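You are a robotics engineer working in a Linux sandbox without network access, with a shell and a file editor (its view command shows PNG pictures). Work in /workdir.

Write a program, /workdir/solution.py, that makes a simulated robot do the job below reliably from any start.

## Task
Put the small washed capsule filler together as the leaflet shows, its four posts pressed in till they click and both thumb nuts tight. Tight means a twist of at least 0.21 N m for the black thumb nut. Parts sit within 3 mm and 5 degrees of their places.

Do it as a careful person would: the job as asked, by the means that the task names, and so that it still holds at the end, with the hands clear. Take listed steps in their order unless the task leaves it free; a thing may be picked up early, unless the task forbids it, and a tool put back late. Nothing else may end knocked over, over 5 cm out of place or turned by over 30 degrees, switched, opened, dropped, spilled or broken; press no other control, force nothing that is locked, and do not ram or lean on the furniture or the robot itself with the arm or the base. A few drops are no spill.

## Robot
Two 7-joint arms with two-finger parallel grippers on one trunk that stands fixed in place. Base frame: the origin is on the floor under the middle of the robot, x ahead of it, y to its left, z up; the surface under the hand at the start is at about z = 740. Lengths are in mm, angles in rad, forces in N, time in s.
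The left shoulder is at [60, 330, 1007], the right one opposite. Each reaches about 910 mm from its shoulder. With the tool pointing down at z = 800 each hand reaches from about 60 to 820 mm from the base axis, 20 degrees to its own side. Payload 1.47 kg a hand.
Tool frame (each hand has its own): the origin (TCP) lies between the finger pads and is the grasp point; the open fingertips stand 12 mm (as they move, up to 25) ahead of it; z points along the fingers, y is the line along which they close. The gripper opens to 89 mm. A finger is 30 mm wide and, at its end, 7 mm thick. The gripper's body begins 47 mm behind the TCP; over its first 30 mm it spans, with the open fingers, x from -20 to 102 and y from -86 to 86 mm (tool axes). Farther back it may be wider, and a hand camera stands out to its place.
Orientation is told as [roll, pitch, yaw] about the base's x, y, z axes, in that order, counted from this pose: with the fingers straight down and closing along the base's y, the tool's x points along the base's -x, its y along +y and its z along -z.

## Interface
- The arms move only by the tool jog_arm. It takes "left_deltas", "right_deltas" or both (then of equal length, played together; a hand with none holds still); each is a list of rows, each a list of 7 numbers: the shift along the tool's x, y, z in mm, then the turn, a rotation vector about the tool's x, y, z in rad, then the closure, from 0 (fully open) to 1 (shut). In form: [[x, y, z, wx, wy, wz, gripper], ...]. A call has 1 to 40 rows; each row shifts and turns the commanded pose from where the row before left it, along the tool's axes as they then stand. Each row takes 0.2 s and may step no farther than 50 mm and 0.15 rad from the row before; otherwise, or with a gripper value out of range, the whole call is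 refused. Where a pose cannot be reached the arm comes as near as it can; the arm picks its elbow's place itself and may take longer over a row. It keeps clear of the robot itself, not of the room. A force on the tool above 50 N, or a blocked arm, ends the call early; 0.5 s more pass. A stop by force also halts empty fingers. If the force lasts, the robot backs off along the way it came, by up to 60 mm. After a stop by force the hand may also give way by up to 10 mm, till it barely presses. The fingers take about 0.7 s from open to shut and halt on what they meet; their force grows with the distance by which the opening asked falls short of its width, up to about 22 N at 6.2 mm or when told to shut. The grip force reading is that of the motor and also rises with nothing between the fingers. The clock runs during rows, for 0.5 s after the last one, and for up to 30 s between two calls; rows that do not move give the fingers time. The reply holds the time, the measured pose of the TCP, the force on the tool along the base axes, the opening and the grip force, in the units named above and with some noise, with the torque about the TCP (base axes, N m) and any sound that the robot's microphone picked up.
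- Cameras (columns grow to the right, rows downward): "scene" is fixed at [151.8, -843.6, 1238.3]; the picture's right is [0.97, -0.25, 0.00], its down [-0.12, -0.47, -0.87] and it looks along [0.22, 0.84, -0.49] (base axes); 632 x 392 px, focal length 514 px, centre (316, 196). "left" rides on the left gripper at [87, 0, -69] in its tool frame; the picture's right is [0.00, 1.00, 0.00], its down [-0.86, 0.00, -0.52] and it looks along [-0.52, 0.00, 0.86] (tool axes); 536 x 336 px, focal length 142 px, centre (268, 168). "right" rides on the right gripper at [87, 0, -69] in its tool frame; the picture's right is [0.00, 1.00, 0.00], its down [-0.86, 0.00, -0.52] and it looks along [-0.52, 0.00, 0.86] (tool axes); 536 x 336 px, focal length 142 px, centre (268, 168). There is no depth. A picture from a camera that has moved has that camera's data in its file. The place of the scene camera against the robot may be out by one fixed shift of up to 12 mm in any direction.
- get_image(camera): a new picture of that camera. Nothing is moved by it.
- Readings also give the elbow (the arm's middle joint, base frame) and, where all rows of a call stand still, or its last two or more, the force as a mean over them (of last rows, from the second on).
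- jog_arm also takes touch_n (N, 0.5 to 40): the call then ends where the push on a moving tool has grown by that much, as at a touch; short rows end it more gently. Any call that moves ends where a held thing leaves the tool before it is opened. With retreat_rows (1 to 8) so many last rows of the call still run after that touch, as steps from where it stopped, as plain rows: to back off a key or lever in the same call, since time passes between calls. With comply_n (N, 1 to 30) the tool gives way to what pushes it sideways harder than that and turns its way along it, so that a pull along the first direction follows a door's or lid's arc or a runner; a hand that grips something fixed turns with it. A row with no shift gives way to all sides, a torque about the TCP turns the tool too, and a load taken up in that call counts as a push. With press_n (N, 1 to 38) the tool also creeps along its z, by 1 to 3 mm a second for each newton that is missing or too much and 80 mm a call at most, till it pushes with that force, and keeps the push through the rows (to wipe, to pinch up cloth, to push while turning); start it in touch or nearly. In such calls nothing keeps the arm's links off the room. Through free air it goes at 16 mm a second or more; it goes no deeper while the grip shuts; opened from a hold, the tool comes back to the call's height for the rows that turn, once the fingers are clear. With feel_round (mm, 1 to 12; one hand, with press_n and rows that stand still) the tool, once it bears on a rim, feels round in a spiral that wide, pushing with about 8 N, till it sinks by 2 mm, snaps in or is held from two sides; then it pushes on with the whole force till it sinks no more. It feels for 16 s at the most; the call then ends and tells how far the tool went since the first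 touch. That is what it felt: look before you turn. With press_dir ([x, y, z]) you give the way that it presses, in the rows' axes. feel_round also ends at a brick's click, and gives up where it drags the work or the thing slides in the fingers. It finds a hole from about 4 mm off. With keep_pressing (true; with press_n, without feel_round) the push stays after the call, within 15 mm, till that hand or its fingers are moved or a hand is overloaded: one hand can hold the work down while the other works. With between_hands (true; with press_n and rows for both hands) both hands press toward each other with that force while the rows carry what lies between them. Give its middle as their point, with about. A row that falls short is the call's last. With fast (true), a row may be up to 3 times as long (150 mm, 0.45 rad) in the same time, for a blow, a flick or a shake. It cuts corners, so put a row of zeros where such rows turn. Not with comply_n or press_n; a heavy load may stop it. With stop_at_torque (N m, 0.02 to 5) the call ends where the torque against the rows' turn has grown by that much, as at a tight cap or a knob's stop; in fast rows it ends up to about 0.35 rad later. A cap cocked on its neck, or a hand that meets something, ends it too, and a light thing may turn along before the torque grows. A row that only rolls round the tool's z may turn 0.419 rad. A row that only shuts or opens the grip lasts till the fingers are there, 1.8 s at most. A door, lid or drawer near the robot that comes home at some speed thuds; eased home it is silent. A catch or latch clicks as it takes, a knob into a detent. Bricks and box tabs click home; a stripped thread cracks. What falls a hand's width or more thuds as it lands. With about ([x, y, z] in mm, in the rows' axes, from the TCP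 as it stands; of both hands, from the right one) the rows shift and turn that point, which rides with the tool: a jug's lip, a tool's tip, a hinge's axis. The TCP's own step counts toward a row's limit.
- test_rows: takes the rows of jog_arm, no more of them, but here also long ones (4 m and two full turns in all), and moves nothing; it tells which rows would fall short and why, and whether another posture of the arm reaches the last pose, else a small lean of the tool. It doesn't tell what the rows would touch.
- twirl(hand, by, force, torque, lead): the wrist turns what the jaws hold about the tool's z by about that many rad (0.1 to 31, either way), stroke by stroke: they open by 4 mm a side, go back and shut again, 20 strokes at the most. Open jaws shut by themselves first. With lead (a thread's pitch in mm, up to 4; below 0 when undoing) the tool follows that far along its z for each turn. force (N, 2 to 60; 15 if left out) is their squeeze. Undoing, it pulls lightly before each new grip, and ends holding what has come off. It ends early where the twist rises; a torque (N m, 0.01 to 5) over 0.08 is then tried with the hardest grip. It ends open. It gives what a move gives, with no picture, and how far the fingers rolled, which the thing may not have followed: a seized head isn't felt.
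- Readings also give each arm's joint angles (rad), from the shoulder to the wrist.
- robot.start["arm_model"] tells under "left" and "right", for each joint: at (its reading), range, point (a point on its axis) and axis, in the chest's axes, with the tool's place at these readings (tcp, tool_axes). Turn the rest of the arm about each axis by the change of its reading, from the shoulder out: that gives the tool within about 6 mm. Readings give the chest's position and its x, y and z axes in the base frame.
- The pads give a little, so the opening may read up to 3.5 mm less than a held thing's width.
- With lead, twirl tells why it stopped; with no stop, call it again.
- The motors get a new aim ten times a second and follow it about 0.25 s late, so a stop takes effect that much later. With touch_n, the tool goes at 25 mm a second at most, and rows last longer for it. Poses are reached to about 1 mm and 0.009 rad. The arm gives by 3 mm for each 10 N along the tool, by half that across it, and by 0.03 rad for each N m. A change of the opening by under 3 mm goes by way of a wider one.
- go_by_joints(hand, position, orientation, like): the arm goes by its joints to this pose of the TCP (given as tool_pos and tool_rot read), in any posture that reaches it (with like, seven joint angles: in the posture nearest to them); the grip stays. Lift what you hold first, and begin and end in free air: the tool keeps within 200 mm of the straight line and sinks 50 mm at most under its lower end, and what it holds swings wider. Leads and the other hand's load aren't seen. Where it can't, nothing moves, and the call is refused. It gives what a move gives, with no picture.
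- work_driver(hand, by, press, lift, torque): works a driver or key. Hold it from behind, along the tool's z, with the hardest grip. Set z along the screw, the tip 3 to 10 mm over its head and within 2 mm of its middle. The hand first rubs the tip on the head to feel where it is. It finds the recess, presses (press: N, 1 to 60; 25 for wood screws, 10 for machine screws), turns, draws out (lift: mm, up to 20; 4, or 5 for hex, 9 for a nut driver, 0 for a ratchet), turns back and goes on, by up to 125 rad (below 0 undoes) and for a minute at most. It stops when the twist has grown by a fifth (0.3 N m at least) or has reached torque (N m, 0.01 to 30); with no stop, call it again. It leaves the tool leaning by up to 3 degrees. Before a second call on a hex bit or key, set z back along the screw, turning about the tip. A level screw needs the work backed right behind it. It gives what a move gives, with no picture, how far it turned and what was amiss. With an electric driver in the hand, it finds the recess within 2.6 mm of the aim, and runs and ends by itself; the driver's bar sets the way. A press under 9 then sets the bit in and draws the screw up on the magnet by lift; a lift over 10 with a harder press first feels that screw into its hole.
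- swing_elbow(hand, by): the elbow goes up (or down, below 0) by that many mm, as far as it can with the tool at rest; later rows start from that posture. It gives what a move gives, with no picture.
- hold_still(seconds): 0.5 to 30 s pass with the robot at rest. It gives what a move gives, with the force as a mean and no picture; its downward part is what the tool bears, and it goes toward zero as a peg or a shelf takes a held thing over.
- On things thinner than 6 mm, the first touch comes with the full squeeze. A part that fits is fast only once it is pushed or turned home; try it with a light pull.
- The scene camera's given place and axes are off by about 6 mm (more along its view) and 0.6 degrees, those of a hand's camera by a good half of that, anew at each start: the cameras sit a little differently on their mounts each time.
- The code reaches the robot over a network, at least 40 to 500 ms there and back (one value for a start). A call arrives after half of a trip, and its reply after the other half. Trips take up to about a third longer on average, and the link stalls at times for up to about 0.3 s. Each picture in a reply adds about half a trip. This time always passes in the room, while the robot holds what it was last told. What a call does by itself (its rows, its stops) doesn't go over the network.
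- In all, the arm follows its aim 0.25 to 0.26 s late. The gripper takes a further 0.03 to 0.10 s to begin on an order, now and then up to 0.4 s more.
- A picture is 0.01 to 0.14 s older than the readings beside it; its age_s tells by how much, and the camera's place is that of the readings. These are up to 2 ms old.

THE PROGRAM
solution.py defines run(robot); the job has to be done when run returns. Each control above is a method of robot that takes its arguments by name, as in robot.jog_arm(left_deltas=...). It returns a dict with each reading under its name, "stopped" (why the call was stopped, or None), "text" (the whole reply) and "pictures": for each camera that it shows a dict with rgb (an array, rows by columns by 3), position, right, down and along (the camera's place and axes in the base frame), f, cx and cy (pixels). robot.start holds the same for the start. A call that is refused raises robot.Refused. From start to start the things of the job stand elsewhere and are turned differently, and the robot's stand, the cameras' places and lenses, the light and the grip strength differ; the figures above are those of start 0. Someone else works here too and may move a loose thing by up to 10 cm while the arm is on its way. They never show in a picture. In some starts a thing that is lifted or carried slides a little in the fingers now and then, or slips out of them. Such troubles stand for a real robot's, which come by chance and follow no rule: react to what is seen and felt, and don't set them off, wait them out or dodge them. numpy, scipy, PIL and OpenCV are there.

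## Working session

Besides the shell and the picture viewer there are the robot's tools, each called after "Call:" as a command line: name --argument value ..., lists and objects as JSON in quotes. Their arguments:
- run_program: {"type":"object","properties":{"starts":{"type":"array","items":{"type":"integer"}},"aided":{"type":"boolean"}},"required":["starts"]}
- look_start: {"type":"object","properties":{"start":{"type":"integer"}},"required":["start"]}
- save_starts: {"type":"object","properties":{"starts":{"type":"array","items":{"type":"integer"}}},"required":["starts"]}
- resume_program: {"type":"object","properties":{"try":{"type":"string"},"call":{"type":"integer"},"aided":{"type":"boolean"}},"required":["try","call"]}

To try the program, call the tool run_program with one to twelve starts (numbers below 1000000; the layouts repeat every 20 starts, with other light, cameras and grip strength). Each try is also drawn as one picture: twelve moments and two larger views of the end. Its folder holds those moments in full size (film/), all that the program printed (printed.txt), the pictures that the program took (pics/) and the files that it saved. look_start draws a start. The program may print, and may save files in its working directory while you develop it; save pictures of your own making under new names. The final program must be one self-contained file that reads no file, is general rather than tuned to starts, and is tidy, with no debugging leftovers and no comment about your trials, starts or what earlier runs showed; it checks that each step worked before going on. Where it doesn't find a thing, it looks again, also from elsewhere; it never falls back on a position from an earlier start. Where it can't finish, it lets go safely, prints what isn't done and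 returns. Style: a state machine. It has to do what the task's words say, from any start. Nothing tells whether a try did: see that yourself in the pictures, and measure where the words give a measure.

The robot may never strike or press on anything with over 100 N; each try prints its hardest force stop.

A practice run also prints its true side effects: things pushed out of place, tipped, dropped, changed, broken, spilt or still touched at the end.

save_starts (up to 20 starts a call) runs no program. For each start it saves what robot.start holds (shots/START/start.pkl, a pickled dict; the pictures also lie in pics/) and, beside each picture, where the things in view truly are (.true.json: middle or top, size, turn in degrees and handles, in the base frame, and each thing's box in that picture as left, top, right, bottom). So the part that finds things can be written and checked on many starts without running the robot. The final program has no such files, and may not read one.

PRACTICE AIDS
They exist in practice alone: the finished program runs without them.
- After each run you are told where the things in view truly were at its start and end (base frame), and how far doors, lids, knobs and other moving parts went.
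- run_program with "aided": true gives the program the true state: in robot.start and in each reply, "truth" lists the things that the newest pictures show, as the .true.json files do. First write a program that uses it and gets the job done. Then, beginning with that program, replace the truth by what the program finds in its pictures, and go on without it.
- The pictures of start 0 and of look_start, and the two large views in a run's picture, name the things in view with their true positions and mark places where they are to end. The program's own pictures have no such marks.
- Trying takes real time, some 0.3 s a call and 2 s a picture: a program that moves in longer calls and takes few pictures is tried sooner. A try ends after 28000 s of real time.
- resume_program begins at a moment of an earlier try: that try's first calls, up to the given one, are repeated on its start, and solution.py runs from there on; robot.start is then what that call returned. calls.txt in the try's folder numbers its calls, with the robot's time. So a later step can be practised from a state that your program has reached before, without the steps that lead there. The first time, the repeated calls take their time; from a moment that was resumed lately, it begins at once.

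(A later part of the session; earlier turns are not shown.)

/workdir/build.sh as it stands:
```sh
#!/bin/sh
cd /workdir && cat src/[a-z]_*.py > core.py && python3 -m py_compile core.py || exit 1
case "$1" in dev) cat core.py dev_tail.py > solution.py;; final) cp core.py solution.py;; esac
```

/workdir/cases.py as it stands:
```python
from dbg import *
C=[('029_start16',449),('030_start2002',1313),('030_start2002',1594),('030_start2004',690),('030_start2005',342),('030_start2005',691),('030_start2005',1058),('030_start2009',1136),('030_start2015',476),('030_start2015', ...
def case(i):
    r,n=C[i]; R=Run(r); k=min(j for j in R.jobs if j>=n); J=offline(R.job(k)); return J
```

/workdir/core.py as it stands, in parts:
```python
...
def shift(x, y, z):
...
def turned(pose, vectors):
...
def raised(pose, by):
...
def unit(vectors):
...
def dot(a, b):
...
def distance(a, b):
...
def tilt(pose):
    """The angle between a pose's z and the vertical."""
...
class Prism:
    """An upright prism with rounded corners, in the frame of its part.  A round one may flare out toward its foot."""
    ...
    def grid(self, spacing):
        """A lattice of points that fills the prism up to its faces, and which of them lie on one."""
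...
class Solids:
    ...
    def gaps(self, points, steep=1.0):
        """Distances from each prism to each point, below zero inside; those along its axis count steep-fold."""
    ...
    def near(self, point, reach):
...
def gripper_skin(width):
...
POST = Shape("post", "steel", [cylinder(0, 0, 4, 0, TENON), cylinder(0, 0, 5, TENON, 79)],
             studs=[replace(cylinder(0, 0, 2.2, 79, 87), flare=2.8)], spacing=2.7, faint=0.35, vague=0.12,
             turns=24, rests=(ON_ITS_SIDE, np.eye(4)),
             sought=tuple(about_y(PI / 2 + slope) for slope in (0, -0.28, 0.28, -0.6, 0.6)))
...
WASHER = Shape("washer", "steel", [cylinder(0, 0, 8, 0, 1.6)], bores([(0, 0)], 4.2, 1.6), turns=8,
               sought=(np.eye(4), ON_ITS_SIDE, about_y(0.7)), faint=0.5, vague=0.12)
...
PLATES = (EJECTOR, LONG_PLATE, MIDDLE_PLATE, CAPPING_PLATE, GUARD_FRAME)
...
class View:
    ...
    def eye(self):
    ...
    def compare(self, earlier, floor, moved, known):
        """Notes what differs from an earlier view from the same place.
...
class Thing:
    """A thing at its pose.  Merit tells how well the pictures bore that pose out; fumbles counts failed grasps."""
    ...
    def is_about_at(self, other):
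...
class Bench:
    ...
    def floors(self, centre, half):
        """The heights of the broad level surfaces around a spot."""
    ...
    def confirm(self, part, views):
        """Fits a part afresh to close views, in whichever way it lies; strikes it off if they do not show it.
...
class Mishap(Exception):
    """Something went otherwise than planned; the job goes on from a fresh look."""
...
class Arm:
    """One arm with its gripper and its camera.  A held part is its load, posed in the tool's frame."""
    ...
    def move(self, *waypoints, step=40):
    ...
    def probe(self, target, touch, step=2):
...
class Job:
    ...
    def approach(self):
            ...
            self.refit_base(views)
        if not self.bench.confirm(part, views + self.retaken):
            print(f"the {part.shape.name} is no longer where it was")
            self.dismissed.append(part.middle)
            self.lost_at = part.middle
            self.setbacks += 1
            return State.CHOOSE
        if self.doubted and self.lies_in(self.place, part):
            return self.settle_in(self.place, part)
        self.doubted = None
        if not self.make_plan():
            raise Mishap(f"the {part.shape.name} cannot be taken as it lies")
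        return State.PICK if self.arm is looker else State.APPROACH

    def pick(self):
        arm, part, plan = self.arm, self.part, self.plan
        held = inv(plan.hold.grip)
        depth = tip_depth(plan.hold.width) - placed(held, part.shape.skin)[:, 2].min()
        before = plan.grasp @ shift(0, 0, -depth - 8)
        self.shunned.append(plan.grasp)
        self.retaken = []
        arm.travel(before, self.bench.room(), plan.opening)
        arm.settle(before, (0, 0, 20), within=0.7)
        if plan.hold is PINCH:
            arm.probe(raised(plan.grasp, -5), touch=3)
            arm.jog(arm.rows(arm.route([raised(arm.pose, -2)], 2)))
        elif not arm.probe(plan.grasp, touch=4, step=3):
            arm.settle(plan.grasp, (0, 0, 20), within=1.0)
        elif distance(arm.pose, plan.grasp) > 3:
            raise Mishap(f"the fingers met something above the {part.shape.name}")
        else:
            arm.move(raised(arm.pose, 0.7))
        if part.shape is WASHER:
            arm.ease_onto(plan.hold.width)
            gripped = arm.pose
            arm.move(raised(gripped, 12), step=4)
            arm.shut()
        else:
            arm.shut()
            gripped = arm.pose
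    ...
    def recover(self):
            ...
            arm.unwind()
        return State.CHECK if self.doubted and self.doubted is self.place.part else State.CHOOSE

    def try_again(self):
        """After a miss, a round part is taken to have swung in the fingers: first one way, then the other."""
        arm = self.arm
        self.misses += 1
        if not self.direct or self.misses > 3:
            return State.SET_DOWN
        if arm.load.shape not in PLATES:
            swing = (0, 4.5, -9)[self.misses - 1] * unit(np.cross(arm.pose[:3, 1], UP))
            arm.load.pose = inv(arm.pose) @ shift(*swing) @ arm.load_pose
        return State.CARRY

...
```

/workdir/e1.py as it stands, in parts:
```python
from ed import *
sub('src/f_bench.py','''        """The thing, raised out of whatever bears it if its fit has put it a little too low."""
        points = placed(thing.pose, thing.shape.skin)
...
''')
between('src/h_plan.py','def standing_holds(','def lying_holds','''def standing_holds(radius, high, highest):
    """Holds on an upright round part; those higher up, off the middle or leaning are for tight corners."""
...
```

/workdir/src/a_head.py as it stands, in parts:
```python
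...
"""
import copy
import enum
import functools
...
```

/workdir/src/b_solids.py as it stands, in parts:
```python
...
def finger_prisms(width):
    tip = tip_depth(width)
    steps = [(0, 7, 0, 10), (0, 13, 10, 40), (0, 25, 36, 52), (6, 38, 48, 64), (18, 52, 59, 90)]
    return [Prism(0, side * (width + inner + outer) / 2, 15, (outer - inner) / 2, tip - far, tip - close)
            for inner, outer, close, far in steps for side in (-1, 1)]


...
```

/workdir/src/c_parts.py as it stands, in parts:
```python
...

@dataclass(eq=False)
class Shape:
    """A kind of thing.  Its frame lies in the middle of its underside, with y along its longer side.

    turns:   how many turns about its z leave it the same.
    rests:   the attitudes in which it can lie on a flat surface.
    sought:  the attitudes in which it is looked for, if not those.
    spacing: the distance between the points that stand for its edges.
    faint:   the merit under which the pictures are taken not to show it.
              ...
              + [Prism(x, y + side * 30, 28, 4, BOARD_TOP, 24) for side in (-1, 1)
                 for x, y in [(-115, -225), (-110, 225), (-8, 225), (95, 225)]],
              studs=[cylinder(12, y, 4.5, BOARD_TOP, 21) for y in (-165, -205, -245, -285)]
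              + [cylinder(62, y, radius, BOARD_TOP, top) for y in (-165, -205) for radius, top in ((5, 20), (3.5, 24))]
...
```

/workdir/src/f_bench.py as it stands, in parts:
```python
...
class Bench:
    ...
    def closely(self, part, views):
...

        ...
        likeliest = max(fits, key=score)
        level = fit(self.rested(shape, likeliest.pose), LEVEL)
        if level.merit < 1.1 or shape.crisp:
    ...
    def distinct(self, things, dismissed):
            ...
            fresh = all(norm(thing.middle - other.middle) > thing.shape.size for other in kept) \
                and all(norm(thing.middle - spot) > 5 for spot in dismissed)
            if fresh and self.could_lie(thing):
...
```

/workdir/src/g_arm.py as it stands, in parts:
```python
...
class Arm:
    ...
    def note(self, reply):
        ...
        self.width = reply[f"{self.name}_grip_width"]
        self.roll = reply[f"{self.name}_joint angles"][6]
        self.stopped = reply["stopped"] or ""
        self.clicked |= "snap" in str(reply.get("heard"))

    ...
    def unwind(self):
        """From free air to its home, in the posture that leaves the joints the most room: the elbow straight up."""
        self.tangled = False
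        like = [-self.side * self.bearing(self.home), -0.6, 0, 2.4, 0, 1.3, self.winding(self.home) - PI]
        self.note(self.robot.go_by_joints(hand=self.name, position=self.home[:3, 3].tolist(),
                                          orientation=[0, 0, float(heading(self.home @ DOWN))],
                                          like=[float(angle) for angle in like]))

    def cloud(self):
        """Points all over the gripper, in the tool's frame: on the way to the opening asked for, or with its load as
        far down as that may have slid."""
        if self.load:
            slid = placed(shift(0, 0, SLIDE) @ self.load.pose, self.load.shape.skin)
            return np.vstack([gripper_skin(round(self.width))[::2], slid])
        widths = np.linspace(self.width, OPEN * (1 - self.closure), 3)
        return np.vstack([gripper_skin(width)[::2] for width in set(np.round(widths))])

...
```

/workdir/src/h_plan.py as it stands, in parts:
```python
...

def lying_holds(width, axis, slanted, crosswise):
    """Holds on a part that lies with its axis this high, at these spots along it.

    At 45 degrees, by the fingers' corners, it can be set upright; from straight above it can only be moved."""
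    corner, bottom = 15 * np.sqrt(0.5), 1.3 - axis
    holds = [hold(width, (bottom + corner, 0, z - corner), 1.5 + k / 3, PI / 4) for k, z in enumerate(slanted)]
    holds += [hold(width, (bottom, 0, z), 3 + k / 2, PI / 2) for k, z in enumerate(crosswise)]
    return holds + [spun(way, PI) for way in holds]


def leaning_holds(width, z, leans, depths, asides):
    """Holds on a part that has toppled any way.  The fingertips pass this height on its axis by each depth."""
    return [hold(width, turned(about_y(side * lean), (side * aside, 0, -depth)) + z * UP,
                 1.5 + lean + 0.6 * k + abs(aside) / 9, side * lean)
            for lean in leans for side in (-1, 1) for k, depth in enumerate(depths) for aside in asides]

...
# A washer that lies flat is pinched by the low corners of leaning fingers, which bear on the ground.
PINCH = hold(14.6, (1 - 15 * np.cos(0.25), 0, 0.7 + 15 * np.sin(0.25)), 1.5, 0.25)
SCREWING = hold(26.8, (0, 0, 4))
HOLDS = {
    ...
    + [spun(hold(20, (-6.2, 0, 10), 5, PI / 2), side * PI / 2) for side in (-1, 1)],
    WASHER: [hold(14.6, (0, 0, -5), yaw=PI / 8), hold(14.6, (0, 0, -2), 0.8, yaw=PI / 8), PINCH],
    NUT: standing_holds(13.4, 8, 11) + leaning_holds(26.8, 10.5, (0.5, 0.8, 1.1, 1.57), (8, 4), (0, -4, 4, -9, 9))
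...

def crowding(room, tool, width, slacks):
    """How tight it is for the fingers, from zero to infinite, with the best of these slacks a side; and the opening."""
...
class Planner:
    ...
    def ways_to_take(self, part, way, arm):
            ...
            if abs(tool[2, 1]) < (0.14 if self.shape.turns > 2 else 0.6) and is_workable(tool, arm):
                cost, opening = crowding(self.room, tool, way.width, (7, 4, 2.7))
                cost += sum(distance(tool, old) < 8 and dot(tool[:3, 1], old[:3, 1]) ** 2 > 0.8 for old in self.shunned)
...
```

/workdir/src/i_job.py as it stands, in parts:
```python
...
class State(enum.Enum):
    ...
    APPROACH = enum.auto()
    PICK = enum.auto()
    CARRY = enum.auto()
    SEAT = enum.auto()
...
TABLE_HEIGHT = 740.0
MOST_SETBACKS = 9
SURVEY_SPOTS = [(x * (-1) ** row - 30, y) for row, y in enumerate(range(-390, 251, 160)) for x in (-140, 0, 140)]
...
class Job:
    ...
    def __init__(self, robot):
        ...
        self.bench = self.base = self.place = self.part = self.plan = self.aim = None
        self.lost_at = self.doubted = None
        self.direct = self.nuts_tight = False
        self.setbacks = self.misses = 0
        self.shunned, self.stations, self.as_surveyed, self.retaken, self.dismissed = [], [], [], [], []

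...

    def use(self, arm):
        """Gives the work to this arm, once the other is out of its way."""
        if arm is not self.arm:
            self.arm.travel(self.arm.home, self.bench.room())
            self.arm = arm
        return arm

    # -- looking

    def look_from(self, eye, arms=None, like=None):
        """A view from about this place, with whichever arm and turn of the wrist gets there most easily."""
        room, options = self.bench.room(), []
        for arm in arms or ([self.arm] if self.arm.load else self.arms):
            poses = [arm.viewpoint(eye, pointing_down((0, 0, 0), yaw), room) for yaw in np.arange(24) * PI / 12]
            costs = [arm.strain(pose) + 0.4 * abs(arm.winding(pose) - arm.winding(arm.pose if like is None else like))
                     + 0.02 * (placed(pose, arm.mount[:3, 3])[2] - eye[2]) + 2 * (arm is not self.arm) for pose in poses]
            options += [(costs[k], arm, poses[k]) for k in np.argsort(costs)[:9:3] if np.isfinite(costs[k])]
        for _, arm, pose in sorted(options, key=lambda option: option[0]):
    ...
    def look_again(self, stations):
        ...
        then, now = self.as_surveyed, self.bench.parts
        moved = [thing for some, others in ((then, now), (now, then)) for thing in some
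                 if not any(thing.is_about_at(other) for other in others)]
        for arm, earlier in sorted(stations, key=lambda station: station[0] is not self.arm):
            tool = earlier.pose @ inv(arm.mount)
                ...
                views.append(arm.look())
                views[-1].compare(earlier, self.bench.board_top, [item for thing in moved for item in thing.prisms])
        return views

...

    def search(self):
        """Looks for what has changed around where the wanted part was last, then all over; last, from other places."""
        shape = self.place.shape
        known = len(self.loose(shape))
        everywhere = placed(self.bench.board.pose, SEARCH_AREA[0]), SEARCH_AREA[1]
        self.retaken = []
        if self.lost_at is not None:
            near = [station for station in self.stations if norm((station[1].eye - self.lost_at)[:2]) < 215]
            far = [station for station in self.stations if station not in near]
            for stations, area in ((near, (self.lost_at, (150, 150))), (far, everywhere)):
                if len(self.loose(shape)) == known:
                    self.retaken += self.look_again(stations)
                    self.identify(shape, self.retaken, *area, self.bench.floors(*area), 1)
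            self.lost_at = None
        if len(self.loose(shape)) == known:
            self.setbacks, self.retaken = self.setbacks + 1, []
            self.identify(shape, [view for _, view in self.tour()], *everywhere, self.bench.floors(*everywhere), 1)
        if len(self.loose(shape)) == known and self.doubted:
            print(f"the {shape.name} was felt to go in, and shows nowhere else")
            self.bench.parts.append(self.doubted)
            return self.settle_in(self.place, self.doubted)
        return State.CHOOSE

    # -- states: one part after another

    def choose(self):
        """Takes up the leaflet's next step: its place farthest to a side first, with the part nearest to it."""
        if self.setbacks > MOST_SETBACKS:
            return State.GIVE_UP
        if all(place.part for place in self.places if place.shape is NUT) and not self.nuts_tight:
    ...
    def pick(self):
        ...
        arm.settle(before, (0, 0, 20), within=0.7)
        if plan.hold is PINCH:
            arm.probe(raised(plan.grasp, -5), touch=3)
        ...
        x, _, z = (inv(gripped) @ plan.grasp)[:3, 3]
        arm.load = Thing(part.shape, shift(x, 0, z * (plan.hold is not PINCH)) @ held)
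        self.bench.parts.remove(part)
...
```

```bash
cd /workdir && cp -r src /tmp/src_bak_0730 && cat > a_.py <<'E'
from ed import sub, between
# ---- parts
sub('src/c_parts.py','''                 for x, y in [(-115, -225), (-110, 225), (-8, 225), (95, 225)]],''','''                 for x, y in [(-115, -225), (-110, 225), (-8, 225), (95, 225)]]
              + [Prism(-100, side * 57.5, 25, 4, BOARD_TOP, 24) for side in (-1, 1)],''')
# ---- bench
sub('src/f_bench.py','level = fit(self.rested(shape, likeliest.pose), LEVEL)','level = self.unsunk(fit(self.rested(shape, likeliest.pose), LEVEL))')
sub('src/f_bench.py','and all(norm(thing.middle - spot) > 5 for spot in dismissed)','and all(norm(thing.middle - spot) > np.clip(0.3 * thing.shape.size, 5, 13) for spot in dismissed)')
# ---- arm
sub('src/a_head.py','import copy\n','import contextlib\nimport copy\n')
sub('src/g_arm.py','''        self.roll = reply[f"{self.name}_joint angles"][6]
''','''        self.roll = reply[f"{self.name}_joint angles"][6]
        self.twisted = any(np.abs(reply[f"{self.name}_joint angles"][:3]) > (2.2, 1.35, 1.6))
''')
between('src/g_arm.py','        self.tangled = False\n        like =','    def cloud(self):','''        like = [-self.side * self.bearing(self.home), -0.6, 0, 2.4, 0, 1.3, self.winding(self.home) - PI]
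        go_home = functools.partial(self.robot.go_by_joints, hand=self.name, position=self.home[:3, 3].tolist(),
                                    orientation=[0, 0, float(heading(self.home @ DOWN))],
                                    like=[float(angle) for angle in like])
        self.tangled = False
        try:
            self.note(go_home())
        except self.robot.Refused:
            with contextlib.suppress(self.robot.Refused):
                self.note(self.robot.swing_elbow(hand=self.name, by=300))
                self.note(go_home())

''')
# ---- holds
between('src/h_plan.py','def lying_holds(','def leaning_holds(','''def lying_holds(width, axis, slanted, crosswise):
    """Holds on a part that lies with its axis this high, with the fingers' low corners at these spots along it.

    From 45 degrees it can be set upright; from about straight above it can only be moved."""
    def by_corner(z, slope, cost):
        return hold(width, (1.3 - axis + 15 * abs(np.sin(slope)), 0, z - 15 * np.sign(slope) * np.cos(slope)), cost,
                    PI / 2 - slope)

    holds = [by_corner(z, PI / 4, 1.5 + k / 3) for k, z in enumerate(slanted)]
    holds += [by_corner(z, 0, 3 + k / 2) for k, z in enumerate(crosswise)]
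    holds += [by_corner(z, slope, 4.5) for z in crosswise[:3] for slope in (-0.35, 0.35)]
    return holds + [spun(way, PI) for way in holds]


''')
sub('src/h_plan.py','''PINCH = hold(14.6, (1 - 15 * np.cos(0.25), 0, 0.7 + 15 * np.sin(0.25)), 1.5, 0.25)
''','''PINCHES = [hold(14.6, (1 - 15 * np.cos(lean), 0, 0.7 + 15 * np.sin(lean)), cost, lean)
           for lean, cost in ((0.25, 1.5), (0.42, 2.5), (0.12, 3))]
''')
sub('src/h_plan.py','0.8, yaw=PI / 8), PINCH],','0.8, yaw=PI / 8)] + PINCHES,')
sub('src/h_plan.py','''def crowding(room''','''@dataclass(eq=False)
class Shove:
    """With which arm a part is pushed, and between which two poses of the tool."""
    arm: Arm
    ends: np.ndarray


def crowding(room''')
open('src/h_plan.py','w').write(open('src/h_plan.py').read().rstrip('\n')+'''

    def lanes(self):
        """Frames under the part's middle whose y it can be pushed along, and how far; first those to the most room."""
        outside = placed(self.part.pose, self.shape.skin)
        foot = np.append(self.part.middle[:2], outside[:, 2].min())
        waist = np.unique(np.round(outside[:, :2] / 3) * 3, axis=0)
        waist = np.insert(waist, 2, foot[2] + 0.7 * np.ptp(outside[:, 2]), 1)
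        upper = outside[outside[:, 2] > foot[2] + 1.5]
        solids, lanes = self.room.solids.near(foot, self.shape.size + 190), []
        tightest = min(solids.gaps(upper).min(), 0) - 1.5
        for yaw in heading(self.bench.board.pose) + np.arange(24) * PI / 12:
            lane = frame(foot, yaw * UP)
            for length in range(10, 160, 10):
                way = length * lane[:3, 1]
                fallen = placed(inv(self.bench.board.pose), foot + way)[0] < TABLE_EDGE + 40
                if fallen or solids.gaps(upper + way).min() < tightest:
                    break
                room = np.minimum(solids.gaps(waist + way, steep=10).min(0), 22)
                lanes.append((room.mean() + room.min() - 0.08 * length, lane, length))
        return [(lane, length) for _, lane, length in sorted(lanes, key=lambda entry: -entry[0]) if length > 10]

    def shoves(self):
        """Ways to push the part, with the flat of the shut fingers, to where it has more room."""
        fingers, blocked = gripper_skin(0), []
        for lane, length in self.lanes():
            if any(lane is other for other in blocked):
                continue
            local = placed(inv(lane) @ self.part.pose, self.shape.skin)
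            starts = [lane @ hold(0, (aside, local[:, 1].min() - 14, 1.3 + 15 * abs(np.sin(lean))), 0, lean).grip @ turn
                      for lean, asides in ((0, (0, -6, 6, -12, 12)), (0.35, (-10,)), (-0.35, (10,)))
                      for aside in asides for turn in (np.eye(4), about_z(PI))]
            starts = [start for start in starts if self.room.clearance(placed(start, fingers)) > 1.2]
            blocked += [] if starts else [lane]
            for start, arm in itertools.product(starts, self.arms):
                path = frame(np.outer(np.linspace(0, length + 7, 2 + length // 10), lane[:3, 1])) @ start
                if is_workable(path[0], arm) and is_workable(path[-1], arm) \\
                        and all(self.room.clearance(placed(tool, fingers)) > 1.2 for tool in path):
                    yield Shove(arm, path[[0, -1]])
                    break
''') if False else None
E
python3 a_.py && cat ed.py && cat >> src/h_plan.py <<'E'
    def lanes(self):
        """Frames under the part's middle whose y it can be pushed along, and how far; first those to the most room."""
        outside = placed(self.part.pose, self.shape.skin)
        foot = np.append(self.part.middle[:2], outside[:, 2].min())
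        waist = np.unique(np.round(outside[:, :2] / 3) * 3, axis=0)
        waist = np.insert(waist, 2, foot[2] + 0.7 * np.ptp(outside[:, 2]), 1)
        upper = outside[outside[:, 2] > foot[2] + 1.5]
        solids, lanes = self.room.solids.near(foot, self.shape.size + 190), []
        tightest = min(solids.gaps(upper).min(), 0) - 1.5
        for yaw in heading(self.bench.board.pose) + np.arange(24) * PI / 12:
            lane = frame(foot, yaw * UP)
            for length in range(10, 160, 10):
                way = length * lane[:3, 1]
                fallen = placed(inv(self.bench.board.pose), foot + way)[0] < TABLE_EDGE + 40
                if fallen or solids.gaps(upper + way).min() < tightest:
                    break
                room = np.minimum(solids.gaps(waist + way, steep=10).min(0), 22)
                lanes.append((room.mean() + room.min() - 0.08 * length, lane, length))
        return [(lane, length) for _, lane, length in sorted(lanes, key=lambda entry: -entry[0]) if length > 10]

    def shoves(self):
        """Ways to push the part, with the flat of the shut fingers, to where it has more room."""
        fingers, blocked = gripper_skin(0), []
        for lane, length in self.lanes():
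            if any(lane is other for other in blocked):
                continue
            behind = placed(inv(lane) @ self.part.pose, self.shape.skin)[:, 1].min() - 14
            starts = [lane @ hold(0, (aside, behind, 1.3 + 15 * abs(np.sin(lean))), lean=lean).grip @ about_z(turn)
                      for lean, asides in ((0, (0, -6, 6, -12, 12)), (0.35, (-10,)), (-0.35, (10,)))
                      for aside in asides for turn in (0, PI)]
            starts = [start for start in starts if self.room.clearance(placed(start, fingers)) > 1.2]
            blocked += [] if starts else [lane]
            for start, arm in itertools.product(starts, self.arms):
                path = frame(np.outer(np.linspace(0, length + 7, 2 + length // 10), lane[:3, 1])) @ start
                if is_workable(path[0], arm) and is_workable(path[-1], arm) \
                        and all(self.room.clearance(placed(tool, fingers)) > 1.2 for tool in path):
                    yield Shove(arm, path[[0, -1]])
                    break


E
tail -52 src/h_plan.py | head -12; sed -i 's/plan.hold is PINCH/plan.hold in PINCHES/; s/plan.hold is not PINCH/plan.hold not in PINCHES/' src/i_job.py; ./build.sh dev
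```

```text
def sub(path, old, new):
    path='/workdir/'+path; s=open(path).read(); assert s.count(old)==1, (path, s.count(old), old); open(path,'w').write(s.replace(old,new))
def between(path, a, b, new):
    path='/workdir/'+path; s=open(path).read(); assert s.count(a)==1, (path, s.count(a), a); i=s.index(a); j=s.index(b,i) if b else len(s); open(path,'w').write(s[:i]+new+s[j:])
                if np.ptp(heights) < 1 and heights[0] < self.bench.board_top + 1 and norm((at - middle)[:2]) > 25:
                    yield shift(at[0], at[1], heights[0]) @ resting

    def detours(self, goal):
        """Plans that bring the part to a free spot from which there is a way to the goal; last, by a short fall."""
        for drop, rest in itertools.product((0, 16), self.shape.rests[:2]):
            for spot in itertools.islice(self.free_spots(rest), 0, 200, 7):
                plans = self.plans(self.part, Goal([spot @ symmetry for symmetry in self.shape.symmetries()], drop))
                if plans and self.plans(Thing(self.shape, spot), goal):
                    yield from plans[:3]
```

```bash
cd /workdir && cat > a_.py <<'E'
from ed import sub, between
sub('src/h_plan.py','yield from plans[:3]\n\n\n','yield from plans[:3]\n\n')
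J='src/i_job.py'
sub(J,"    PICK = enum.auto()\n","    SHOVE = enum.auto()\n    PICK = enum.auto()\n")
sub(J,"MOST_SETBACKS = 9","MOST_SETBACKS = 12")
sub(J,"""        self.lost_at = self.doubted = None
        self.direct = self.nuts_tight = False
        self.setbacks = self.misses = 0
""","""        self.lost_at = self.found = self.doubted = None
        self.direct = self.nuts_tight = False
        self.setbacks = self.misses = self.searches = 0
""")
between(J,"    def use(self, arm):","    # -- looking",'''    def use(self, arm):
        """Gives the work to this arm, once the other is out of its way and it is itself in a good posture."""
        if arm is not self.arm:
            self.arm.travel(self.arm.home, self.bench.room())
            self.arm = arm
        if (arm.tangled or arm.twisted) and not arm.load:
            arm.travel(arm.home, self.bench.room())
            arm.unwind()
        return arm

    def lose(self, at):
        """Notes that a part is missing that was last at this point, unless one is being searched for already."""
        if self.lost_at is None:
            self.lost_at, self.searches = at, 0
        self.found = None

''')
sub(J,"""                views[-1].compare(earlier, self.bench.board_top, [item for thing in moved for item in thing.prisms])
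""","""                views[-1].compare(earlier, self.bench.board_top, moved, small)
""")
sub(J,"""        moved = [thing for some, others in ((then, now), (now, then)) for thing in some
                 if not any(thing.is_about_at(other) for other in others)]
""","""        moved = [item for some, others in ((then, now), (now, then)) for thing in some
                 if not any(thing.is_about_at(other) for other in others) for item in thing.prisms]
        small = [item for thing in now if thing.shape.turns > 2 for item in thing.prisms]
""")
between(J,"    def search(self):","    # -- states: one part after another",'''    def search(self):
        """Looks for what has changed around where the wanted part was last, then there from close by, then for what has
        changed elsewhere; after that by turns all over and from close by, each time from other places."""
        shape, stage = self.place.shape, self.searches
        known = self.loose(shape)
        area = placed(self.bench.board.pose, SEARCH_AREA[0]), SEARCH_AREA[1]
        if self.lost_at is None or (stage > 2 and stage % 2):
            self.setbacks, self.retaken, self.dismissed = self.setbacks + 1, [], self.dismissed * (stage < 5)
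            views = [view for _, view in self.tour()]
        elif stage in (0, 2):
            near = [station for station in self.stations if norm((station[1].eye - self.lost_at)[:2]) < 215]
            stations = [station for station in self.stations if (station in near) == (stage == 0)]
            views = self.retaken = self.look_again(stations)
        else:
            ring = turned(about_z(PI / 3 * np.arange(6) + stage), np.array([45.0 + 30 * stage ** 0.5, 0, 0]))
            views = self.scout(self.lost_at + ring, 150)
        if self.lost_at is not None and stage != 2 and (stage < 2 or not stage % 2):
            area = self.lost_at, (150, 150)
        self.searches += 1
        if views:
            self.identify(shape, views, *area, self.bench.floors(*area), 1)
        self.found = next((part for part in self.loose(shape) if part not in known), None)
        if self.doubted and not self.found and stage >= 3:
            print(f"the {shape.name} was felt to go in, and shows nowhere else")
            self.bench.parts.append(self.doubted)
            return self.settle_in(self.place, self.doubted)
        return State.CHOOSE

''')
E
echo
```

```text
(no output)
```

```bash
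cd /workdir && python3 - <<'E'
s=open('a_.py').read()
i=s.index('between(J,"    def search(self):"')
s=s[:i]+r'''
between(J,"    def search(self):","    # -- states: one part after another",''' + "'''" + r'''    def search_views(self):
        """The views for one more search, and its area.

        First what has changed around where the part was last, then that spot from close by, then what has changed
        elsewhere; after that by turns the whole bench and that spot, each time from other places."""
        stage = 3 if self.lost_at is None else self.searches
        everywhere = placed(self.bench.board.pose, SEARCH_AREA[0]), SEARCH_AREA[1]
        nearby = self.lost_at, (150, 150)
        if stage in (0, 2):
            self.retaken = self.look_again([(arm, view) for arm, view in self.stations
                                            if (norm((view.eye - self.lost_at)[:2]) < 215) == (stage == 0)])
            return self.retaken, everywhere if stage else nearby
        if stage == 1 or stage % 2 == 0:
            ring = turned(about_z(PI / 3 * np.arange(6) + stage), (65 + 10 * stage, 0, 0))
            return self.scout(self.lost_at + ring, 150) + self.retaken, nearby
        self.setbacks, self.retaken = self.setbacks + 1, []
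        return [view for _, view in self.tour()], everywhere

    def search(self):
        shape = self.place.shape
        known = self.loose(shape)
        views, area = self.search_views()
        if views:
            self.identify(shape, views, *area, self.bench.floors(*area), 1)
        self.found = next((part for part in self.loose(shape) if part not in known), None)
        self.searches += 1
        if self.searches > 3 and not self.found:
            self.dismissed = []
            if self.doubted:
                print(f"the {shape.name} was felt to go in, and shows nowhere else")
                self.bench.parts.append(self.doubted)
                return self.settle_in(self.place, self.doubted)
        return State.CHOOSE

''' + "''')" + r'''
sub(J,"""        self.doubted, self.setbacks, self.misses, self.shunned, self.dismissed = None, 0, 0, [], []
""","""        self.lost_at = self.found = self.doubted = None
        self.setbacks, self.misses, self.shunned, self.dismissed = 0, 0, [], []
""")
sub(J,"""        if not loose or self.lost_at is not None:
            return State.SEARCH
        self.part = min(loose, key=lambda part: norm(part.middle - (self.base.pose @ self.place.pose)[:3, 3]))
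""","""        if not loose or (self.lost_at is not None and self.found not in loose):
            return State.SEARCH
        goal = (self.base.pose @ self.place.pose)[:3, 3]
        self.part = self.found if self.found in loose else min(loose, key=lambda part: norm(part.middle - goal))
""")
sub(J,"""    def make_plan(self):
        \"\"\"Plans the part's way to its place or, failing that, to a free spot from which there is such a way.\"\"\"
        shape = self.part.shape
        planner = Planner(self.part, self.bench, sorted(self.arms, key=lambda arm: arm is not self.arm), self.shunned)
""","""    def planner(self):
        return Planner(self.part, self.bench, sorted(self.arms, key=lambda arm: arm is not self.arm), self.shunned)

    def make_plan(self):
        \"\"\"Plans the part's way to its place or, failing that, to a free spot from which there is such a way.\"\"\"
        shape, planner = self.part.shape, self.planner()
""")
between(J,"""        if not self.bench.confirm(part, views + self.retaken):""","    def pick(self):",''' + "'''" + r'''        if not self.bench.confirm(part, views + self.retaken):
            self.dismiss(part)
            raise Mishap(f"the {part.shape.name} is no longer where it was")
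        for place in self.places:
            if place.shape is part.shape is not POST and not place.part and self.lies_in(place, part):
                return self.settle_in(place, part)
        self.doubted = None
        if self.make_plan():
            return State.PICK if self.arm is looker else State.APPROACH
        part.fumbles += 1
        self.plan = part.fumbles > 1 and self.first_in_reach(itertools.islice(self.planner().shoves(), 6))
        if not self.plan:
            raise Mishap(f"the {part.shape.name} cannot be taken as it lies")
        return State.SHOVE

    def shove(self):
        """Pushes a part that cannot be taken to where it has more room.  A large one may turn, and is sought anew."""
        arm, part, (start, end) = self.arm, self.part, self.plan.ends
        arm.travel(raised(start, 30), self.bench.room(), 0)
        arm.settle(raised(start, 30), (0, 0, 20), within=0.7)
        if arm.probe(start, touch=4, step=3) and distance(arm.pose, start) > 3:
            raise Mishap(f"the fingers met something beside the {part.shape.name}")
        arm.settle(start, (0, 0, 20), within=0.7)
        arm.probe(end, touch=8, step=4)
        way = unit(end[:3, 3] - start[:3, 3])
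        pushed = max(dot(arm.pose[:3, 3] - start[:3, 3], way) - 7, 0)
        arm.move(shift(*-4 * way) @ arm.pose)
        self.dismissed += [part.middle] * (pushed > 15 and part.shape not in PLATES)
        part.pose, part.racked, part.fumbles = shift(*pushed * way) @ part.pose, False, 0
        self.rise()
        if part.shape in PLATES:
            self.bench.parts.remove(part)
            self.lost_at = None
            self.lose(part.middle)
        self.setbacks += 1
        return State.CHOOSE

''' + "''')" + r'''
sub(J,"""            part.racked, part.fumbles = False, part.fumbles + 1
""","""            part.racked, part.fumbles = False, part.fumbles + 1
            if part.fumbles > 2 and not part.is_clear:
                self.dismiss(part)
""")
sub(J,"""        self.bench.parts.remove(part)
        self.aim = inv""","""        self.bench.parts.remove(part)
        self.lost_at = self.found = None
        self.aim = inv""")
between(J,"    def lose(self, at):","    # -- looking",''' + "'''" + r'''    def lose(self, at):
        """Begins the search for a part that was last at this point."""
        self.lost_at, self.found, self.searches = at, None, 0

    def dismiss(self, part):
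        """Strikes off a part that is not where it was taken to be; a search that is under way goes on."""
        self.bench.parts = [other for other in self.bench.parts if other is not part]
        self.dismissed.append(part.middle)
        if self.lost_at is None:
            self.lose(part.middle)

''' + "''')" + r'''
sub(J,"""            self.lost_at = None
            self.lose(part.middle)""","""            self.lose(part.middle)""")
between(J,"""            last_seen = Thing(arm.load.shape""","""        if arm.load and arm.probe(""","""            self.note_drop(Thing(arm.load.shape, arm.load_pose).middle)
            arm.open_to(40)
""")
sub(J,"""        if arm.tangled:
            arm.travel(arm.home, self.bench.room())
            arm.unwind()
        return State.CHECK if self.doubted and self.doubted is self.place.part else State.CHOOSE
""",''' + "'''" + r'''        return State.CHECK if self.doubted and self.doubted is self.place.part else State.CHOOSE

    def note_drop(self, at):
        """A part that was lost right over where it came from or where it belongs is first looked for there."""
        self.lose(at)
        self.misses = 0
        in_place = Thing(self.part.shape, self.base.pose @ self.place.pose, racked=self.part.shape is POST)
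        for guess, reach in ((in_place, 5), (self.part, 10)):
            if not self.found and norm((guess.middle - at)[:2]) < reach:
                self.found = guess
                self.bench.parts.append(guess)
''' + "''')" + r'''
sub(J,"(-100 if arm.load.shape in PLATES","(-106 if arm.load.shape in PLATES")
sub('src/h_plan.py',"""        upper = outside[outside[:, 2] > foot[2] + 1.5]
""","""        upper = outside[outside[:, 2] > foot[2] + 2.5]
        if not len(upper):
            return []
""")
D='dev_tail.py'
sub(D,"s.setbacks = s.misses = 0; s.lost_at = s.doubted = None; s.shunned, s.dismissed = [], []","s.setbacks = s.misses = 0; s.lost_at = s.found = s.doubted = None; s.shunned, s.dismissed = [], []")
sub(D,"s.setbacks = s.misses = 0; s.lost_at = s.doubted = None; s.shunned, s.dismissed, s.nuts_tight","s.setbacks = s.misses = 0; s.lost_at = s.found = s.doubted = None; s.shunned, s.dismissed, s.nuts_tight")
sub(D,"if name in ('choose', 'tighten', 'search', 'pick', 'carry')","if name in ('choose', 'tighten', 'search', 'pick', 'carry', 'shove')")
sub(D,"s.place.shape.name if s.place else '', f'cpu","s.place.shape.name if s.place else '', f'stage{s.searches}' if name == 'search' else np.round(s.plan.ends[:, :3, 3]).tolist() if name == 'shove' else '', f'cpu")
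sub(D,"if job.plan: job.plan.hold","if isinstance(job.plan, Plan): job.plan.hold")
sub('rec.py',"core.Job.doubted=None","core.Job.doubted=None; core.Job.found=None; core.Job.searches=0; core.Arm.twisted=False")
'''
open('a_.py','w').write(s)
E
python3 a_.py && ./build.sh dev && cat > b_.py <<'E'
from cases import *
for i in range(len(C)):
    J=case(i); p=J.part; print(C[i],p.shape.name,(p.middle-J.base.pose[:3,3]).round(),round(np.degrees(tilt(p.pose))))
    if p.shape is WASHER:
        p.pose=J.bench.unsunk(p).pose
        for f in range(4): p.fumbles=f; print('   ',f,J.make_plan() is not None and HOLDS[WASHER].index(J.plan.hold),end='')
        print(); continue
    if show(J): continue
    t=time.time(); s=next(J.planner().shoves(),None)
    if not s: print('    no shove',round(time.time()-t,1)); continue
    d=s.ends[1,:3,3]-s.ends[0,:3,3]; print('    shove',s.arm.name,(s.ends[0,:3,3]-p.middle).round(),d.round(),'z',s.ends[0,:3,2].round(2),round(time.time()-t,1))
    p.pose=shift(*(d-7*unit(d)))@p.pose; show(J)
E
OMP_NUM_THREADS=1 python3 b_.py
```

```text
('029_start16', 449) thumb nut [ 119. -153.    2.] 86
   VIA right 77 cost 4.1 40.8 34.8 goal [ 486.89 -189.98  765.31] [1. 0. 0.] toolz [[0.08, -0.0, -1.0], [-0.0, 0.0, -1.0]] 2.3
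('030_start2002', 1313) washer [  -3. -146.    1.] 0
    0 False    1 False    2 False    3 False
('030_start2002', 1594) thumb nut [-134. -301.    9.] 180
  NONE 2.3
    no shove 4.8
('030_start2004', 690) washer [  4. -97.  56.] 0
    0 False    1 2    2 2    3 1
('030_start2005', 342) spring [110.  81.  -5.] 90
  NONE 7.9
    no shove 3.3
('030_start2005', 691) long plate [-103.    6.    6.] 0
  NONE 18.8
    shove right [ -36. -136.   19.] [ 7. 26.  0.] z [ 0. -0. -1.] 0.3
  NONE 17.7
('030_start2005', 1058) capping plate [-90.  18.   5.] 0
  NONE 15.1
    shove right [-0. 96. 20.] [  0. -27.   0.] z [-0. -0. -1.] 1.3
  NONE 14.4
('030_start2009', 1136) scraper card [65.  1. 18.] 86
   VIA right 9 cost 4.5 84 78 goal [294.96 -66.74 753.2 ] [0.   1.   0.07] toolz [[-0.41, 0.02, -0.91], [0.0, 0.41, -0.91]] 8.1
('030_start2015', 476) post [-118. -187.    5.] 90
  NONE 7.6
    no shove 3.9
('030_start2015', 1075) washer [  -0. -125.   55.] 0
    0 2    1 2    2 2    3 2
('030_start2016', 850) capping plate [-97.  19.   5.] 0
  NONE 12.9
    shove right [ -0. -97.  20.] [ 0. 27.  0.] z [ 0. -0. -1.] 0.3
  NONE 13.6
('030_start2017', 783) thumb nut [  18. -141.   13.] 38
  NONE 8.9
    shove right [31. -4. 15.] [-36. -10.   0.] z [-0.  0. -1.] 2.2
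   VIA right 92 cost 4.7 32.2 34.8 goal [ 513.99 -159.57  765.31] [ 0.71 -0.71  0.  ] toolz [[0.26, 0.75, -0.61], [-0.0, 0.0, -1.0]] 3.4
('030_start2019', 410) post [ -65. -196.    5.] 90
  NONE 7.8
    shove right [ 38. -42.  21.] [-13.  23.   0.] z [ 0.  0. -1.] 0.2
  NONE 9.5
('030_start2019', 884) washer [ -26. -208.    0.] 0
    0 3    1 2    2 3    3 2
```

```bash
cd /workdir && cat > b_.py <<'E'
from cases import *
for i in (4,5,6,10,8,12,2):
    J=case(i); p=J.part; print(C[i],p.shape.name,(p.middle-J.base.pose[:3,3]).round(),round(np.degrees(heading(p.pose))),'base',J.base.pose[:3,3].round(),'leaflet',(J.bench.leaflet.pose[:3,3]).round(),round(heading(J.bench.leaflet.pose),2)); why(J,p,4)
    print('     near',[(q.shape.name,(q.middle-p.middle).round().tolist()) for q in J.bench.parts if q is not p and norm(q.middle-p.middle)<90 and q not in [x.part for x in J.places]])
E
OMP_NUM_THREADS=1 python3 b_.py
```

```text
('030_start2005', 342) spring [110.  81.  -5.] 2 base [546. -89. 752.] leaflet [684. -75. 745.] -0.04
     True 1.1 37 [-30, 54, -47] [620, -64, 804]
     True 1.1 22 [-30, 54, -47] [620, -64, 804]
     True 0.6 39 [-15, 49, -42] [629, -58, 804]
     True 0.6 26 [-15, 49, -42] [629, -58, 804]
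     near []
('030_start2005', 691) long plate [-103.    6.    6.] -180 base [546. -90. 752.] leaflet [684. -75. 745.] -0.04
     True 0.7 19 [15, 45, 6] [487, -97, 769]
     True 0.7 18 [15, 45, 6] [487, -41, 769]
     True 0.7 17 [15, 45, 6] [487, -83, 769]
     True 0.7 16 [15, 45, 6] [487, -55, 769]
     near []
('030_start2005', 1058) capping plate [-90.  18.   5.] 0 base [545. -90. 752.] leaflet [684. -75. 745.] -0.04
     True -13.3 19 [15, -45, 10] [500, -58, 766]
     True -13.3 18 [15, -45, 10] [501, -114, 766]
     True -13.3 17 [15, -45, 10] [500, -72, 766]
     True -13.3 16 [15, -45, 10] [500, -100, 766]
     near []
('030_start2016', 850) capping plate [-97.  19.   5.] 2 base [445. -39. 752.] leaflet [617. -33. 747.] 0.02
     True -5.3 19 [15, -45, 10] [392, -6, 766]
     True -5.3 18 [-15, 45, 10] [392, -6, 766]
     True -5.3 14 [15, -45, 6] [392, -6, 768]
     True -5.3 13 [-15, 45, 6] [392, -6, 768]
     near []
('030_start2015', 476) post [-118. -187.    5.] 94 base [445.   9. 752.] leaflet [633.   8. 748.] -0.19
     True -12.8 19 [0, -17, 15] [343, -152, 771]
     True -13.8 17 [-4, -17, 15] [343, -160, 768]
     True -13.9 29 [15, -17, 7] [343, -162, 769]
     True -13.9 24 [15, -17, 15] [343, -162, 763]
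     near [('guard frame', [-58.0, -37.0, 13.0])]
('030_start2019', 410) post [ -65. -196.    5.] 98 base [496. -41. 752.] leaflet [678. -40. 747.] -0.05
     True 1.1 28 [-15, -15, 18] [448, -250, 759]
     True 1.1 14 [15, 15, 18] [448, -250, 759]
     True -0.6 23 [15, -8, 25] [445, -281, 753]
     True -0.6 9 [-15, 8, 25] [445, -281, 753]
     near [('washer', [65.0, 31.0, 4.0]), ('washer', [65.0, -9.0, 4.0]), ('spring', [-7.0, -57.0, 5.0])]
('030_start2002', 1594) thumb nut [-134. -301.    9.] 130 base [444.  61. 752.] leaflet [603.  54. 747.] -0.02
     True -4.1 95 [-15, 16, 25] [334, -224, 771]
     True -4.1 94 [15, -16, 25] [334, -224, 771]
     near [('guard frame', [-40.0, 75.0, 9.0])]
```

```bash
cd /workdir
cat > a_.py <<'E'
from ed import sub, between
P='src/h_plan.py'
sub(P,"holds += [by_corner(z, slope, 4.5) for z in crosswise[:3] for slope in (-0.35, 0.35)]","holds += [by_corner(z, slope, 4.5) for z in crosswise[:3] for slope in (-0.4, -0.2, 0.2, 0.4)]")
sub(P,"way.width, (7, 4, 2.7))","way.width, (7, 4, 2.7, 1.8))")
sub(P,'''    """With which arm a part is pushed, and between which two poses of the tool."""
    arm: Arm
    ends: np.ndarray
''','''    """With which arm a part is pushed, between which two poses of the tool, and where that should leave it."""
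    arm: Arm
    ends: np.ndarray
    goal: np.ndarray
''')
between(P,"    def shoves(self):",None,'''    def pushes(self):
        """Ways to push the part along those lanes with the flat of the shut fingers."""
        fingers, blocked = gripper_skin(0), []
        ways = [(aside, 0) for aside in (0, -6, 6, -12, 12) + (-22, 22) * (self.shape in PLATES)]
        for lane, length in self.lanes():
            if any(lane is other for other in blocked):
                continue
            behind = placed(inv(lane) @ self.part.pose, self.shape.skin)[:, 1].min() - 14
            starts = [lane @ hold(0, (aside, behind, 1.3 + 15 * abs(np.sin(lean))), lean=lean).grip @ about_z(turn)
                      for aside, lean in ways + [(-10, 0.35), (10, -0.35)] for turn in (0, PI)]
            starts = [start for start in starts if self.room.clearance(placed(start, fingers)) > 1.2]
            blocked += [] if starts else [lane]
            for start, arm in itertools.product(starts, self.arms):
                path = frame(np.outer(np.linspace(0, length + SHOVE_RUN_UP, 2 + length // 10), lane[:3, 1])) @ start
                if is_workable(path[0], arm) and is_workable(path[-1], arm) \\
                        and all(self.room.clearance(placed(tool, fingers)) > 1.2 for tool in path):
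                    yield Shove(arm, path[[0, -1]], shift(*length * lane[:3, 1]) @ self.part.pose)
                    break

    def shoves(self):
        """Those pushes, first the ones after which the part is easiest to take."""
        def effort(shove):
            takes = (way.cost + take for way in sorted(HOLDS[self.shape], key=lambda way: way.cost)
                     for take, _, _ in self.ways_to_take(Thing(self.shape, shove.goal), way, shove.arm))
            return min(itertools.islice(takes, 6), default=np.inf) + 0.02 * distance(*shove.ends)

        return sorted(itertools.islice(self.pushes(), 40), key=effort)


''')
sub(P,'''@dataclass(eq=False)
class Shove:''','''SHOVE_RUN_UP = 7


@dataclass(eq=False)
class Shove:''')
J='src/i_job.py'
sub(J,"way) - 7, 0)","way) - SHOVE_RUN_UP, 0)")
sub(J,"itertools.islice(self.planner().shoves(), 6)","self.planner().shoves()[:6]")
E
python3 a_.py && ./build.sh dev && cat > b_.py <<'E'
from cases import *
for i in (4,5,6,10,11,12):
    J=case(i); p=J.part; print(C[i],p.shape.name,(p.middle-J.base.pose[:3,3]).round(),round(np.degrees(tilt(p.pose))))
    if show(J): continue
    t=time.time(); s=(J.planner().shoves() or [None])[0]
    if not s: print('    no shove',round(time.time()-t,1)); continue
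    d=s.ends[1,:3,3]-s.ends[0,:3,3]; print('    shove',s.arm.name,(s.ends[0,:3,3]-p.middle).round(),d.round(),'z',s.ends[0,:3,2].round(2),round(time.time()-t,1))
    p.pose=s.goal; show(J)
E
OMP_NUM_THREADS=1 python3 b_.py
```

```text
('030_start2005', 342) spring [110.  81.  -5.] 90
  NONE 11.5
    no shove 4.9
('030_start2005', 691) long plate [-103.    6.    6.] 0
   direct right 10 cost 2.0 61.6 66 goal [545.63 -90.05 794.7 ] [0. 0. 1.] toolz [[-0.0, -0.0, -1.0], [0.0, -0.0, -1.0]] 0.7
('030_start2005', 1058) capping plate [-90.  18.   5.] 0
  NONE 18.8
    shove right [   4. -100.   20.] [-20.  74.   0.] z [ 0.  0. -1.] 15.0
   direct right 11 cost 2.9 63.4 66 goal [545.07 -89.99 819.5 ] [0. 0. 1.] toolz [[0.0, 0.0, -1.0], [0.0, -0.0, -1.0]] 0.6
('030_start2016', 850) capping plate [-97.  19.   5.] 0
  NONE 16.7
    shove right [ -0. -97.  20.] [ 0. 27.  0.] z [ 0. -0. -1.] 10.6
  NONE 14.9
('030_start2017', 783) thumb nut [  18. -141.   13.] 38
  NONE 9.3
    shove right [31. -4. 15.] [-36. -10.   0.] z [-0.  0. -1.] 7.1
   VIA right 92 cost 4.7 32.2 34.8 goal [ 513.99 -159.57  765.31] [ 0.71 -0.71  0.  ] toolz [[0.26, 0.75, -0.61], [-0.0, 0.0, -1.0]] 2.7
('030_start2019', 410) post [ -65. -196.    5.] 90
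  NONE 6.8
    shove right [ 38. -42.  21.] [-13.  23.   0.] z [ 0.  0. -1.] 0.7
  NONE 7.5
```

```bash
cd /workdir && cat > b_.py <<'E'
from cases import *
for i in (4,12,10):
    J=case(i); p=J.part; print(C[i],p.shape.name,p.middle.round(1),(p.middle-J.bench.board.pose[:3,3]).round(),p.pose[:3,2]); why(J,p,6)
    P=J.planner()
    print([(k,a.name[0],round(c,1),o) for k,w in enumerate(HOLDS[p.shape]) for a in J.arms for c,t,o in P.takes(p,w,a)][:12])
    if i!=4: print([(round(np.degrees(heading(l))),n) for l,n in P.lanes()][:30]); print([(s.ends[1,:2,3]-s.ends[0,:2,3]).round().tolist() for s in P.pushes()][:20])
E
OMP_NUM_THREADS=1 python3 b_.py
```

```text
('030_start2005', 342) spring [656.2  -8.7 747.5] [171.  81.   7.] [1.   0.04 0.  ]
     True -0.8 39 [75, 14, -65] [738, -20, 831]
     True -0.8 18 [75, 14, -65] [738, -20, 831]
     True -0.9 48 [105, 14, -65] [750, -19, 853]
     True -0.9 44 [112, 14, -81] [760, -19, 870]
     True -0.9 41 [75, 7, -73] [742, -12, 839]
     True -0.9 31 [105, 14, -65] [750, -19, 853]
[]
('030_start2019', 410) post [ 431.1 -236.2  756.7] [  -4. -196.   17.] [-0.13  0.99 -0.  ]
     True 0.8 38 [-15, -15, 18] [448, -250, 759]
     True 0.8 18 [15, 15, 18] [448, -250, 759]
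     True -0.6 29 [15, -8, 25] [445, -281, 753]
     True -0.6 9 [-15, 8, 25] [445, -281, 753]
     True -1.8 31 [-11, 21, 15] [408, -217, 772]
     True -1.8 11 [11, -21, 15] [408, -217, 772]
[]
[(15, 120), (15, 130), (15, 140), (15, 150), (15, 110), (15, 100), (15, 20), (15, 40), (15, 30), (15, 50), (30, 20), (0, 40), (15, 80), (0, 20), (15, 70), (15, 60), (0, 30), (180, 20), (15, 90), (0, 50), (180, 30), (0, 60), (45, 20), (30, 30), (0, 70), (0, 80)]
[[-13.0, 23.0]]
('030_start2016', 850) capping plate [347.7 -20.4 757.3] [-37.  20.  17.] [0. 0. 1.]
     True -5.3 19 [15, -45, 10] [392, -6, 766]
     True -5.3 18 [-15, 45, 10] [392, -6, 766]
     True -5.3 14 [15, -45, 6] [392, -6, 768]
     True -5.3 13 [-15, 45, 6] [392, -6, 768]
     True -5.8 17 [15, -45, 10] [392, -20, 766]
     True -5.8 16 [-15, 45, 10] [392, -20, 766]
[]
[(0, 20), (0, 30), (0, 40), (180, 20), (180, 50), (0, 50), (0, 60), (180, 60), (0, 70), (180, 30), (180, 70), (180, 40), (15, 20), (165, 20), (0, 80), (-15, 20), (180, 80), (-165, 20), (15, 30), (165, 40), (-15, 30), (-165, 30), (15, 40), (165, 30)]
[[0.0, 27.0], [0.0, 37.0], [0.0, 47.0], [-0.0, -27.0], [-0.0, -57.0], [0.0, 57.0], [0.0, 67.0], [-0.0, -67.0], [0.0, 77.0], [-0.0, -37.0], [-0.0, -77.0], [-0.0, -47.0], [-7.0, 26.0], [-7.0, -26.0], [0.0, 87.0], [7.0, 26.0], [-0.0, -87.0], [7.0, -26.0], [-10.0, 36.0], [-12.0, -45.0]]
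```

```bash
cd /workdir && cat > a_.py <<'E'
from ed import sub, between
sub('src/h_plan.py',"holds += [by_corner(z, slope, 4.5) for z in crosswise[:3] for slope in (-0.4, -0.2, 0.2, 0.4)]","holds += [by_corner(z, side * slope, 4.5) for z in crosswise[:3] for slope in (0.15, 0.3, 0.45) for side in (-1, 1)]")
sub('src/b_solids.py',"""    tip = tip_depth(width)
    steps = [(0, 7, 0, 10), (0, 13, 10, 40), (0, 25, 36, 52), (6, 38, 48, 64), (18, 52, 59, 90)]
""","""    tip, knuckle = tip_depth(width), 59 + 0.12 * width
    steps = [(0, 7, 0, 10), (0, 13, 10, 40), (0, 25, 36, 52), (6, 38, 48, knuckle), (18, 52 - width / 11, knuckle, 90)]
""")
E
python3 a_.py && ./build.sh dev && cat > b_.py <<'E'
from cases import *
R=Run('030_start2005')
for n in (342,359,373,391,421,437,452,483,498,513):
    J=offline(R.job(min(j for j in R.jobs if j>=n))); p=J.part; print(n,p.middle.round(1),end=''); show(J)
J=case(10); p=J.part; s=J.planner().shoves()[0]; print((s.ends[1,:3,3]-s.ends[0,:3,3]).round()); p.pose=s.goal; show(J)
E
OMP_NUM_THREADS=1 python3 b_.py
```

```text
342 [656.2  -8.7 747.5]   VIA right 57 cost 4.5 18.6 23 goal [594.42  70.59 759.5 ] [-0. -1. -0.] toolz [[0.3, 0.01, -0.96], [0.0, 0.3, -0.96]] 4.7
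359 [654.7  -8.2 747.5]  NONE 11.7
373 [655.4  -7.8 747.5]   VIA right 57 cost 4.5 18.6 23 goal [594.42  70.59 759.5 ] [-0. -1. -0.] toolz [[0.3, 0.0, -0.96], [0.0, 0.3, -0.96]] 3.8
391 [656.4  -8.3 747.5]   VIA right 36 cost 4.5 20.4 23 goal [594.42  50.59 759.5 ] [0. 1. 0.] toolz [[0.3, -0.0, -0.96], [0.0, 0.3, -0.96]] 4.1
421 [654.8  -8.3 747.1]   VIA right 24 cost 4.5 29 23 goal [444.59 -24.75 759.5 ] [ 0.  1. -0.] toolz [[0.3, -0.0, -0.96], [-0.0, 0.3, -0.96]] 5.2
437 [654.7  -8.2 747.1]   VIA right 24 cost 4.5 29 23 goal [594.42  50.59 759.5 ] [0. 1. 0.] toolz [[0.3, -0.0, -0.96], [0.0, 0.3, -0.96]] 3.1
452 [655.8  -8.8 747.4]   VIA right 57 cost 4.5 18.6 23 goal [594.42  70.59 759.5 ] [-0. -1. -0.] toolz [[0.3, 0.01, -0.96], [0.0, 0.3, -0.96]] 3.6
483 [655.9  -8.3 746.8]  NONE 9.8
498 [655.2  -8.3 747.6]   VIA right 24 cost 4.5 29 23 goal [594.42  50.59 759.5 ] [0. 1. 0.] toolz [[0.3, -0.01, -0.96], [0.0, 0.3, -0.96]] 3.4
513 [654.7  -8.1 747.5]   VIA right 24 cost 4.5 29 23 goal [594.42  50.59 759.5 ] [0. 1. 0.] toolz [[0.3, 0.0, -0.96], [0.0, 0.3, -0.96]] 3.3
[-12. -45.   0.]
   direct right 10 cost 2.0 63.4 66 goal [444.61 -39.5  819.5 ] [0. 0. 1.] toolz [[-0.0, -0.0, -1.0], [-0.0, -0.0, -1.0]] 0.4
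```

```bash
cd /workdir && cat > a_.py <<'E'
from dbg import *
# washer close views: true and false
C=[('030_start2002',1313),('030_start2004',690),('030_start2015',1075),('030_start2019',884),('030_start2002',1244),('030_start2012',1112),('030_start2019',828)]
ims=[]
for r,n in C:
    R=Run(r); J=R.job(min(j for j in R.jobs if j>=n)); p=J.part
    ns=[m for m in R.images() if n-13<m<=n][:4]
    for m in (ns+ns)[:4]: ims.append(crop(oldview(f'{R.dir}/view_{m}.pkl'),p.middle,r=18,s=5))
grid([ims[4*i+j] for j in range(4) for i in range(len(C))],'v/a.png',len(C),1)
E
OMP_NUM_THREADS=1 python3 a_.py
```

```text
(no output)
```

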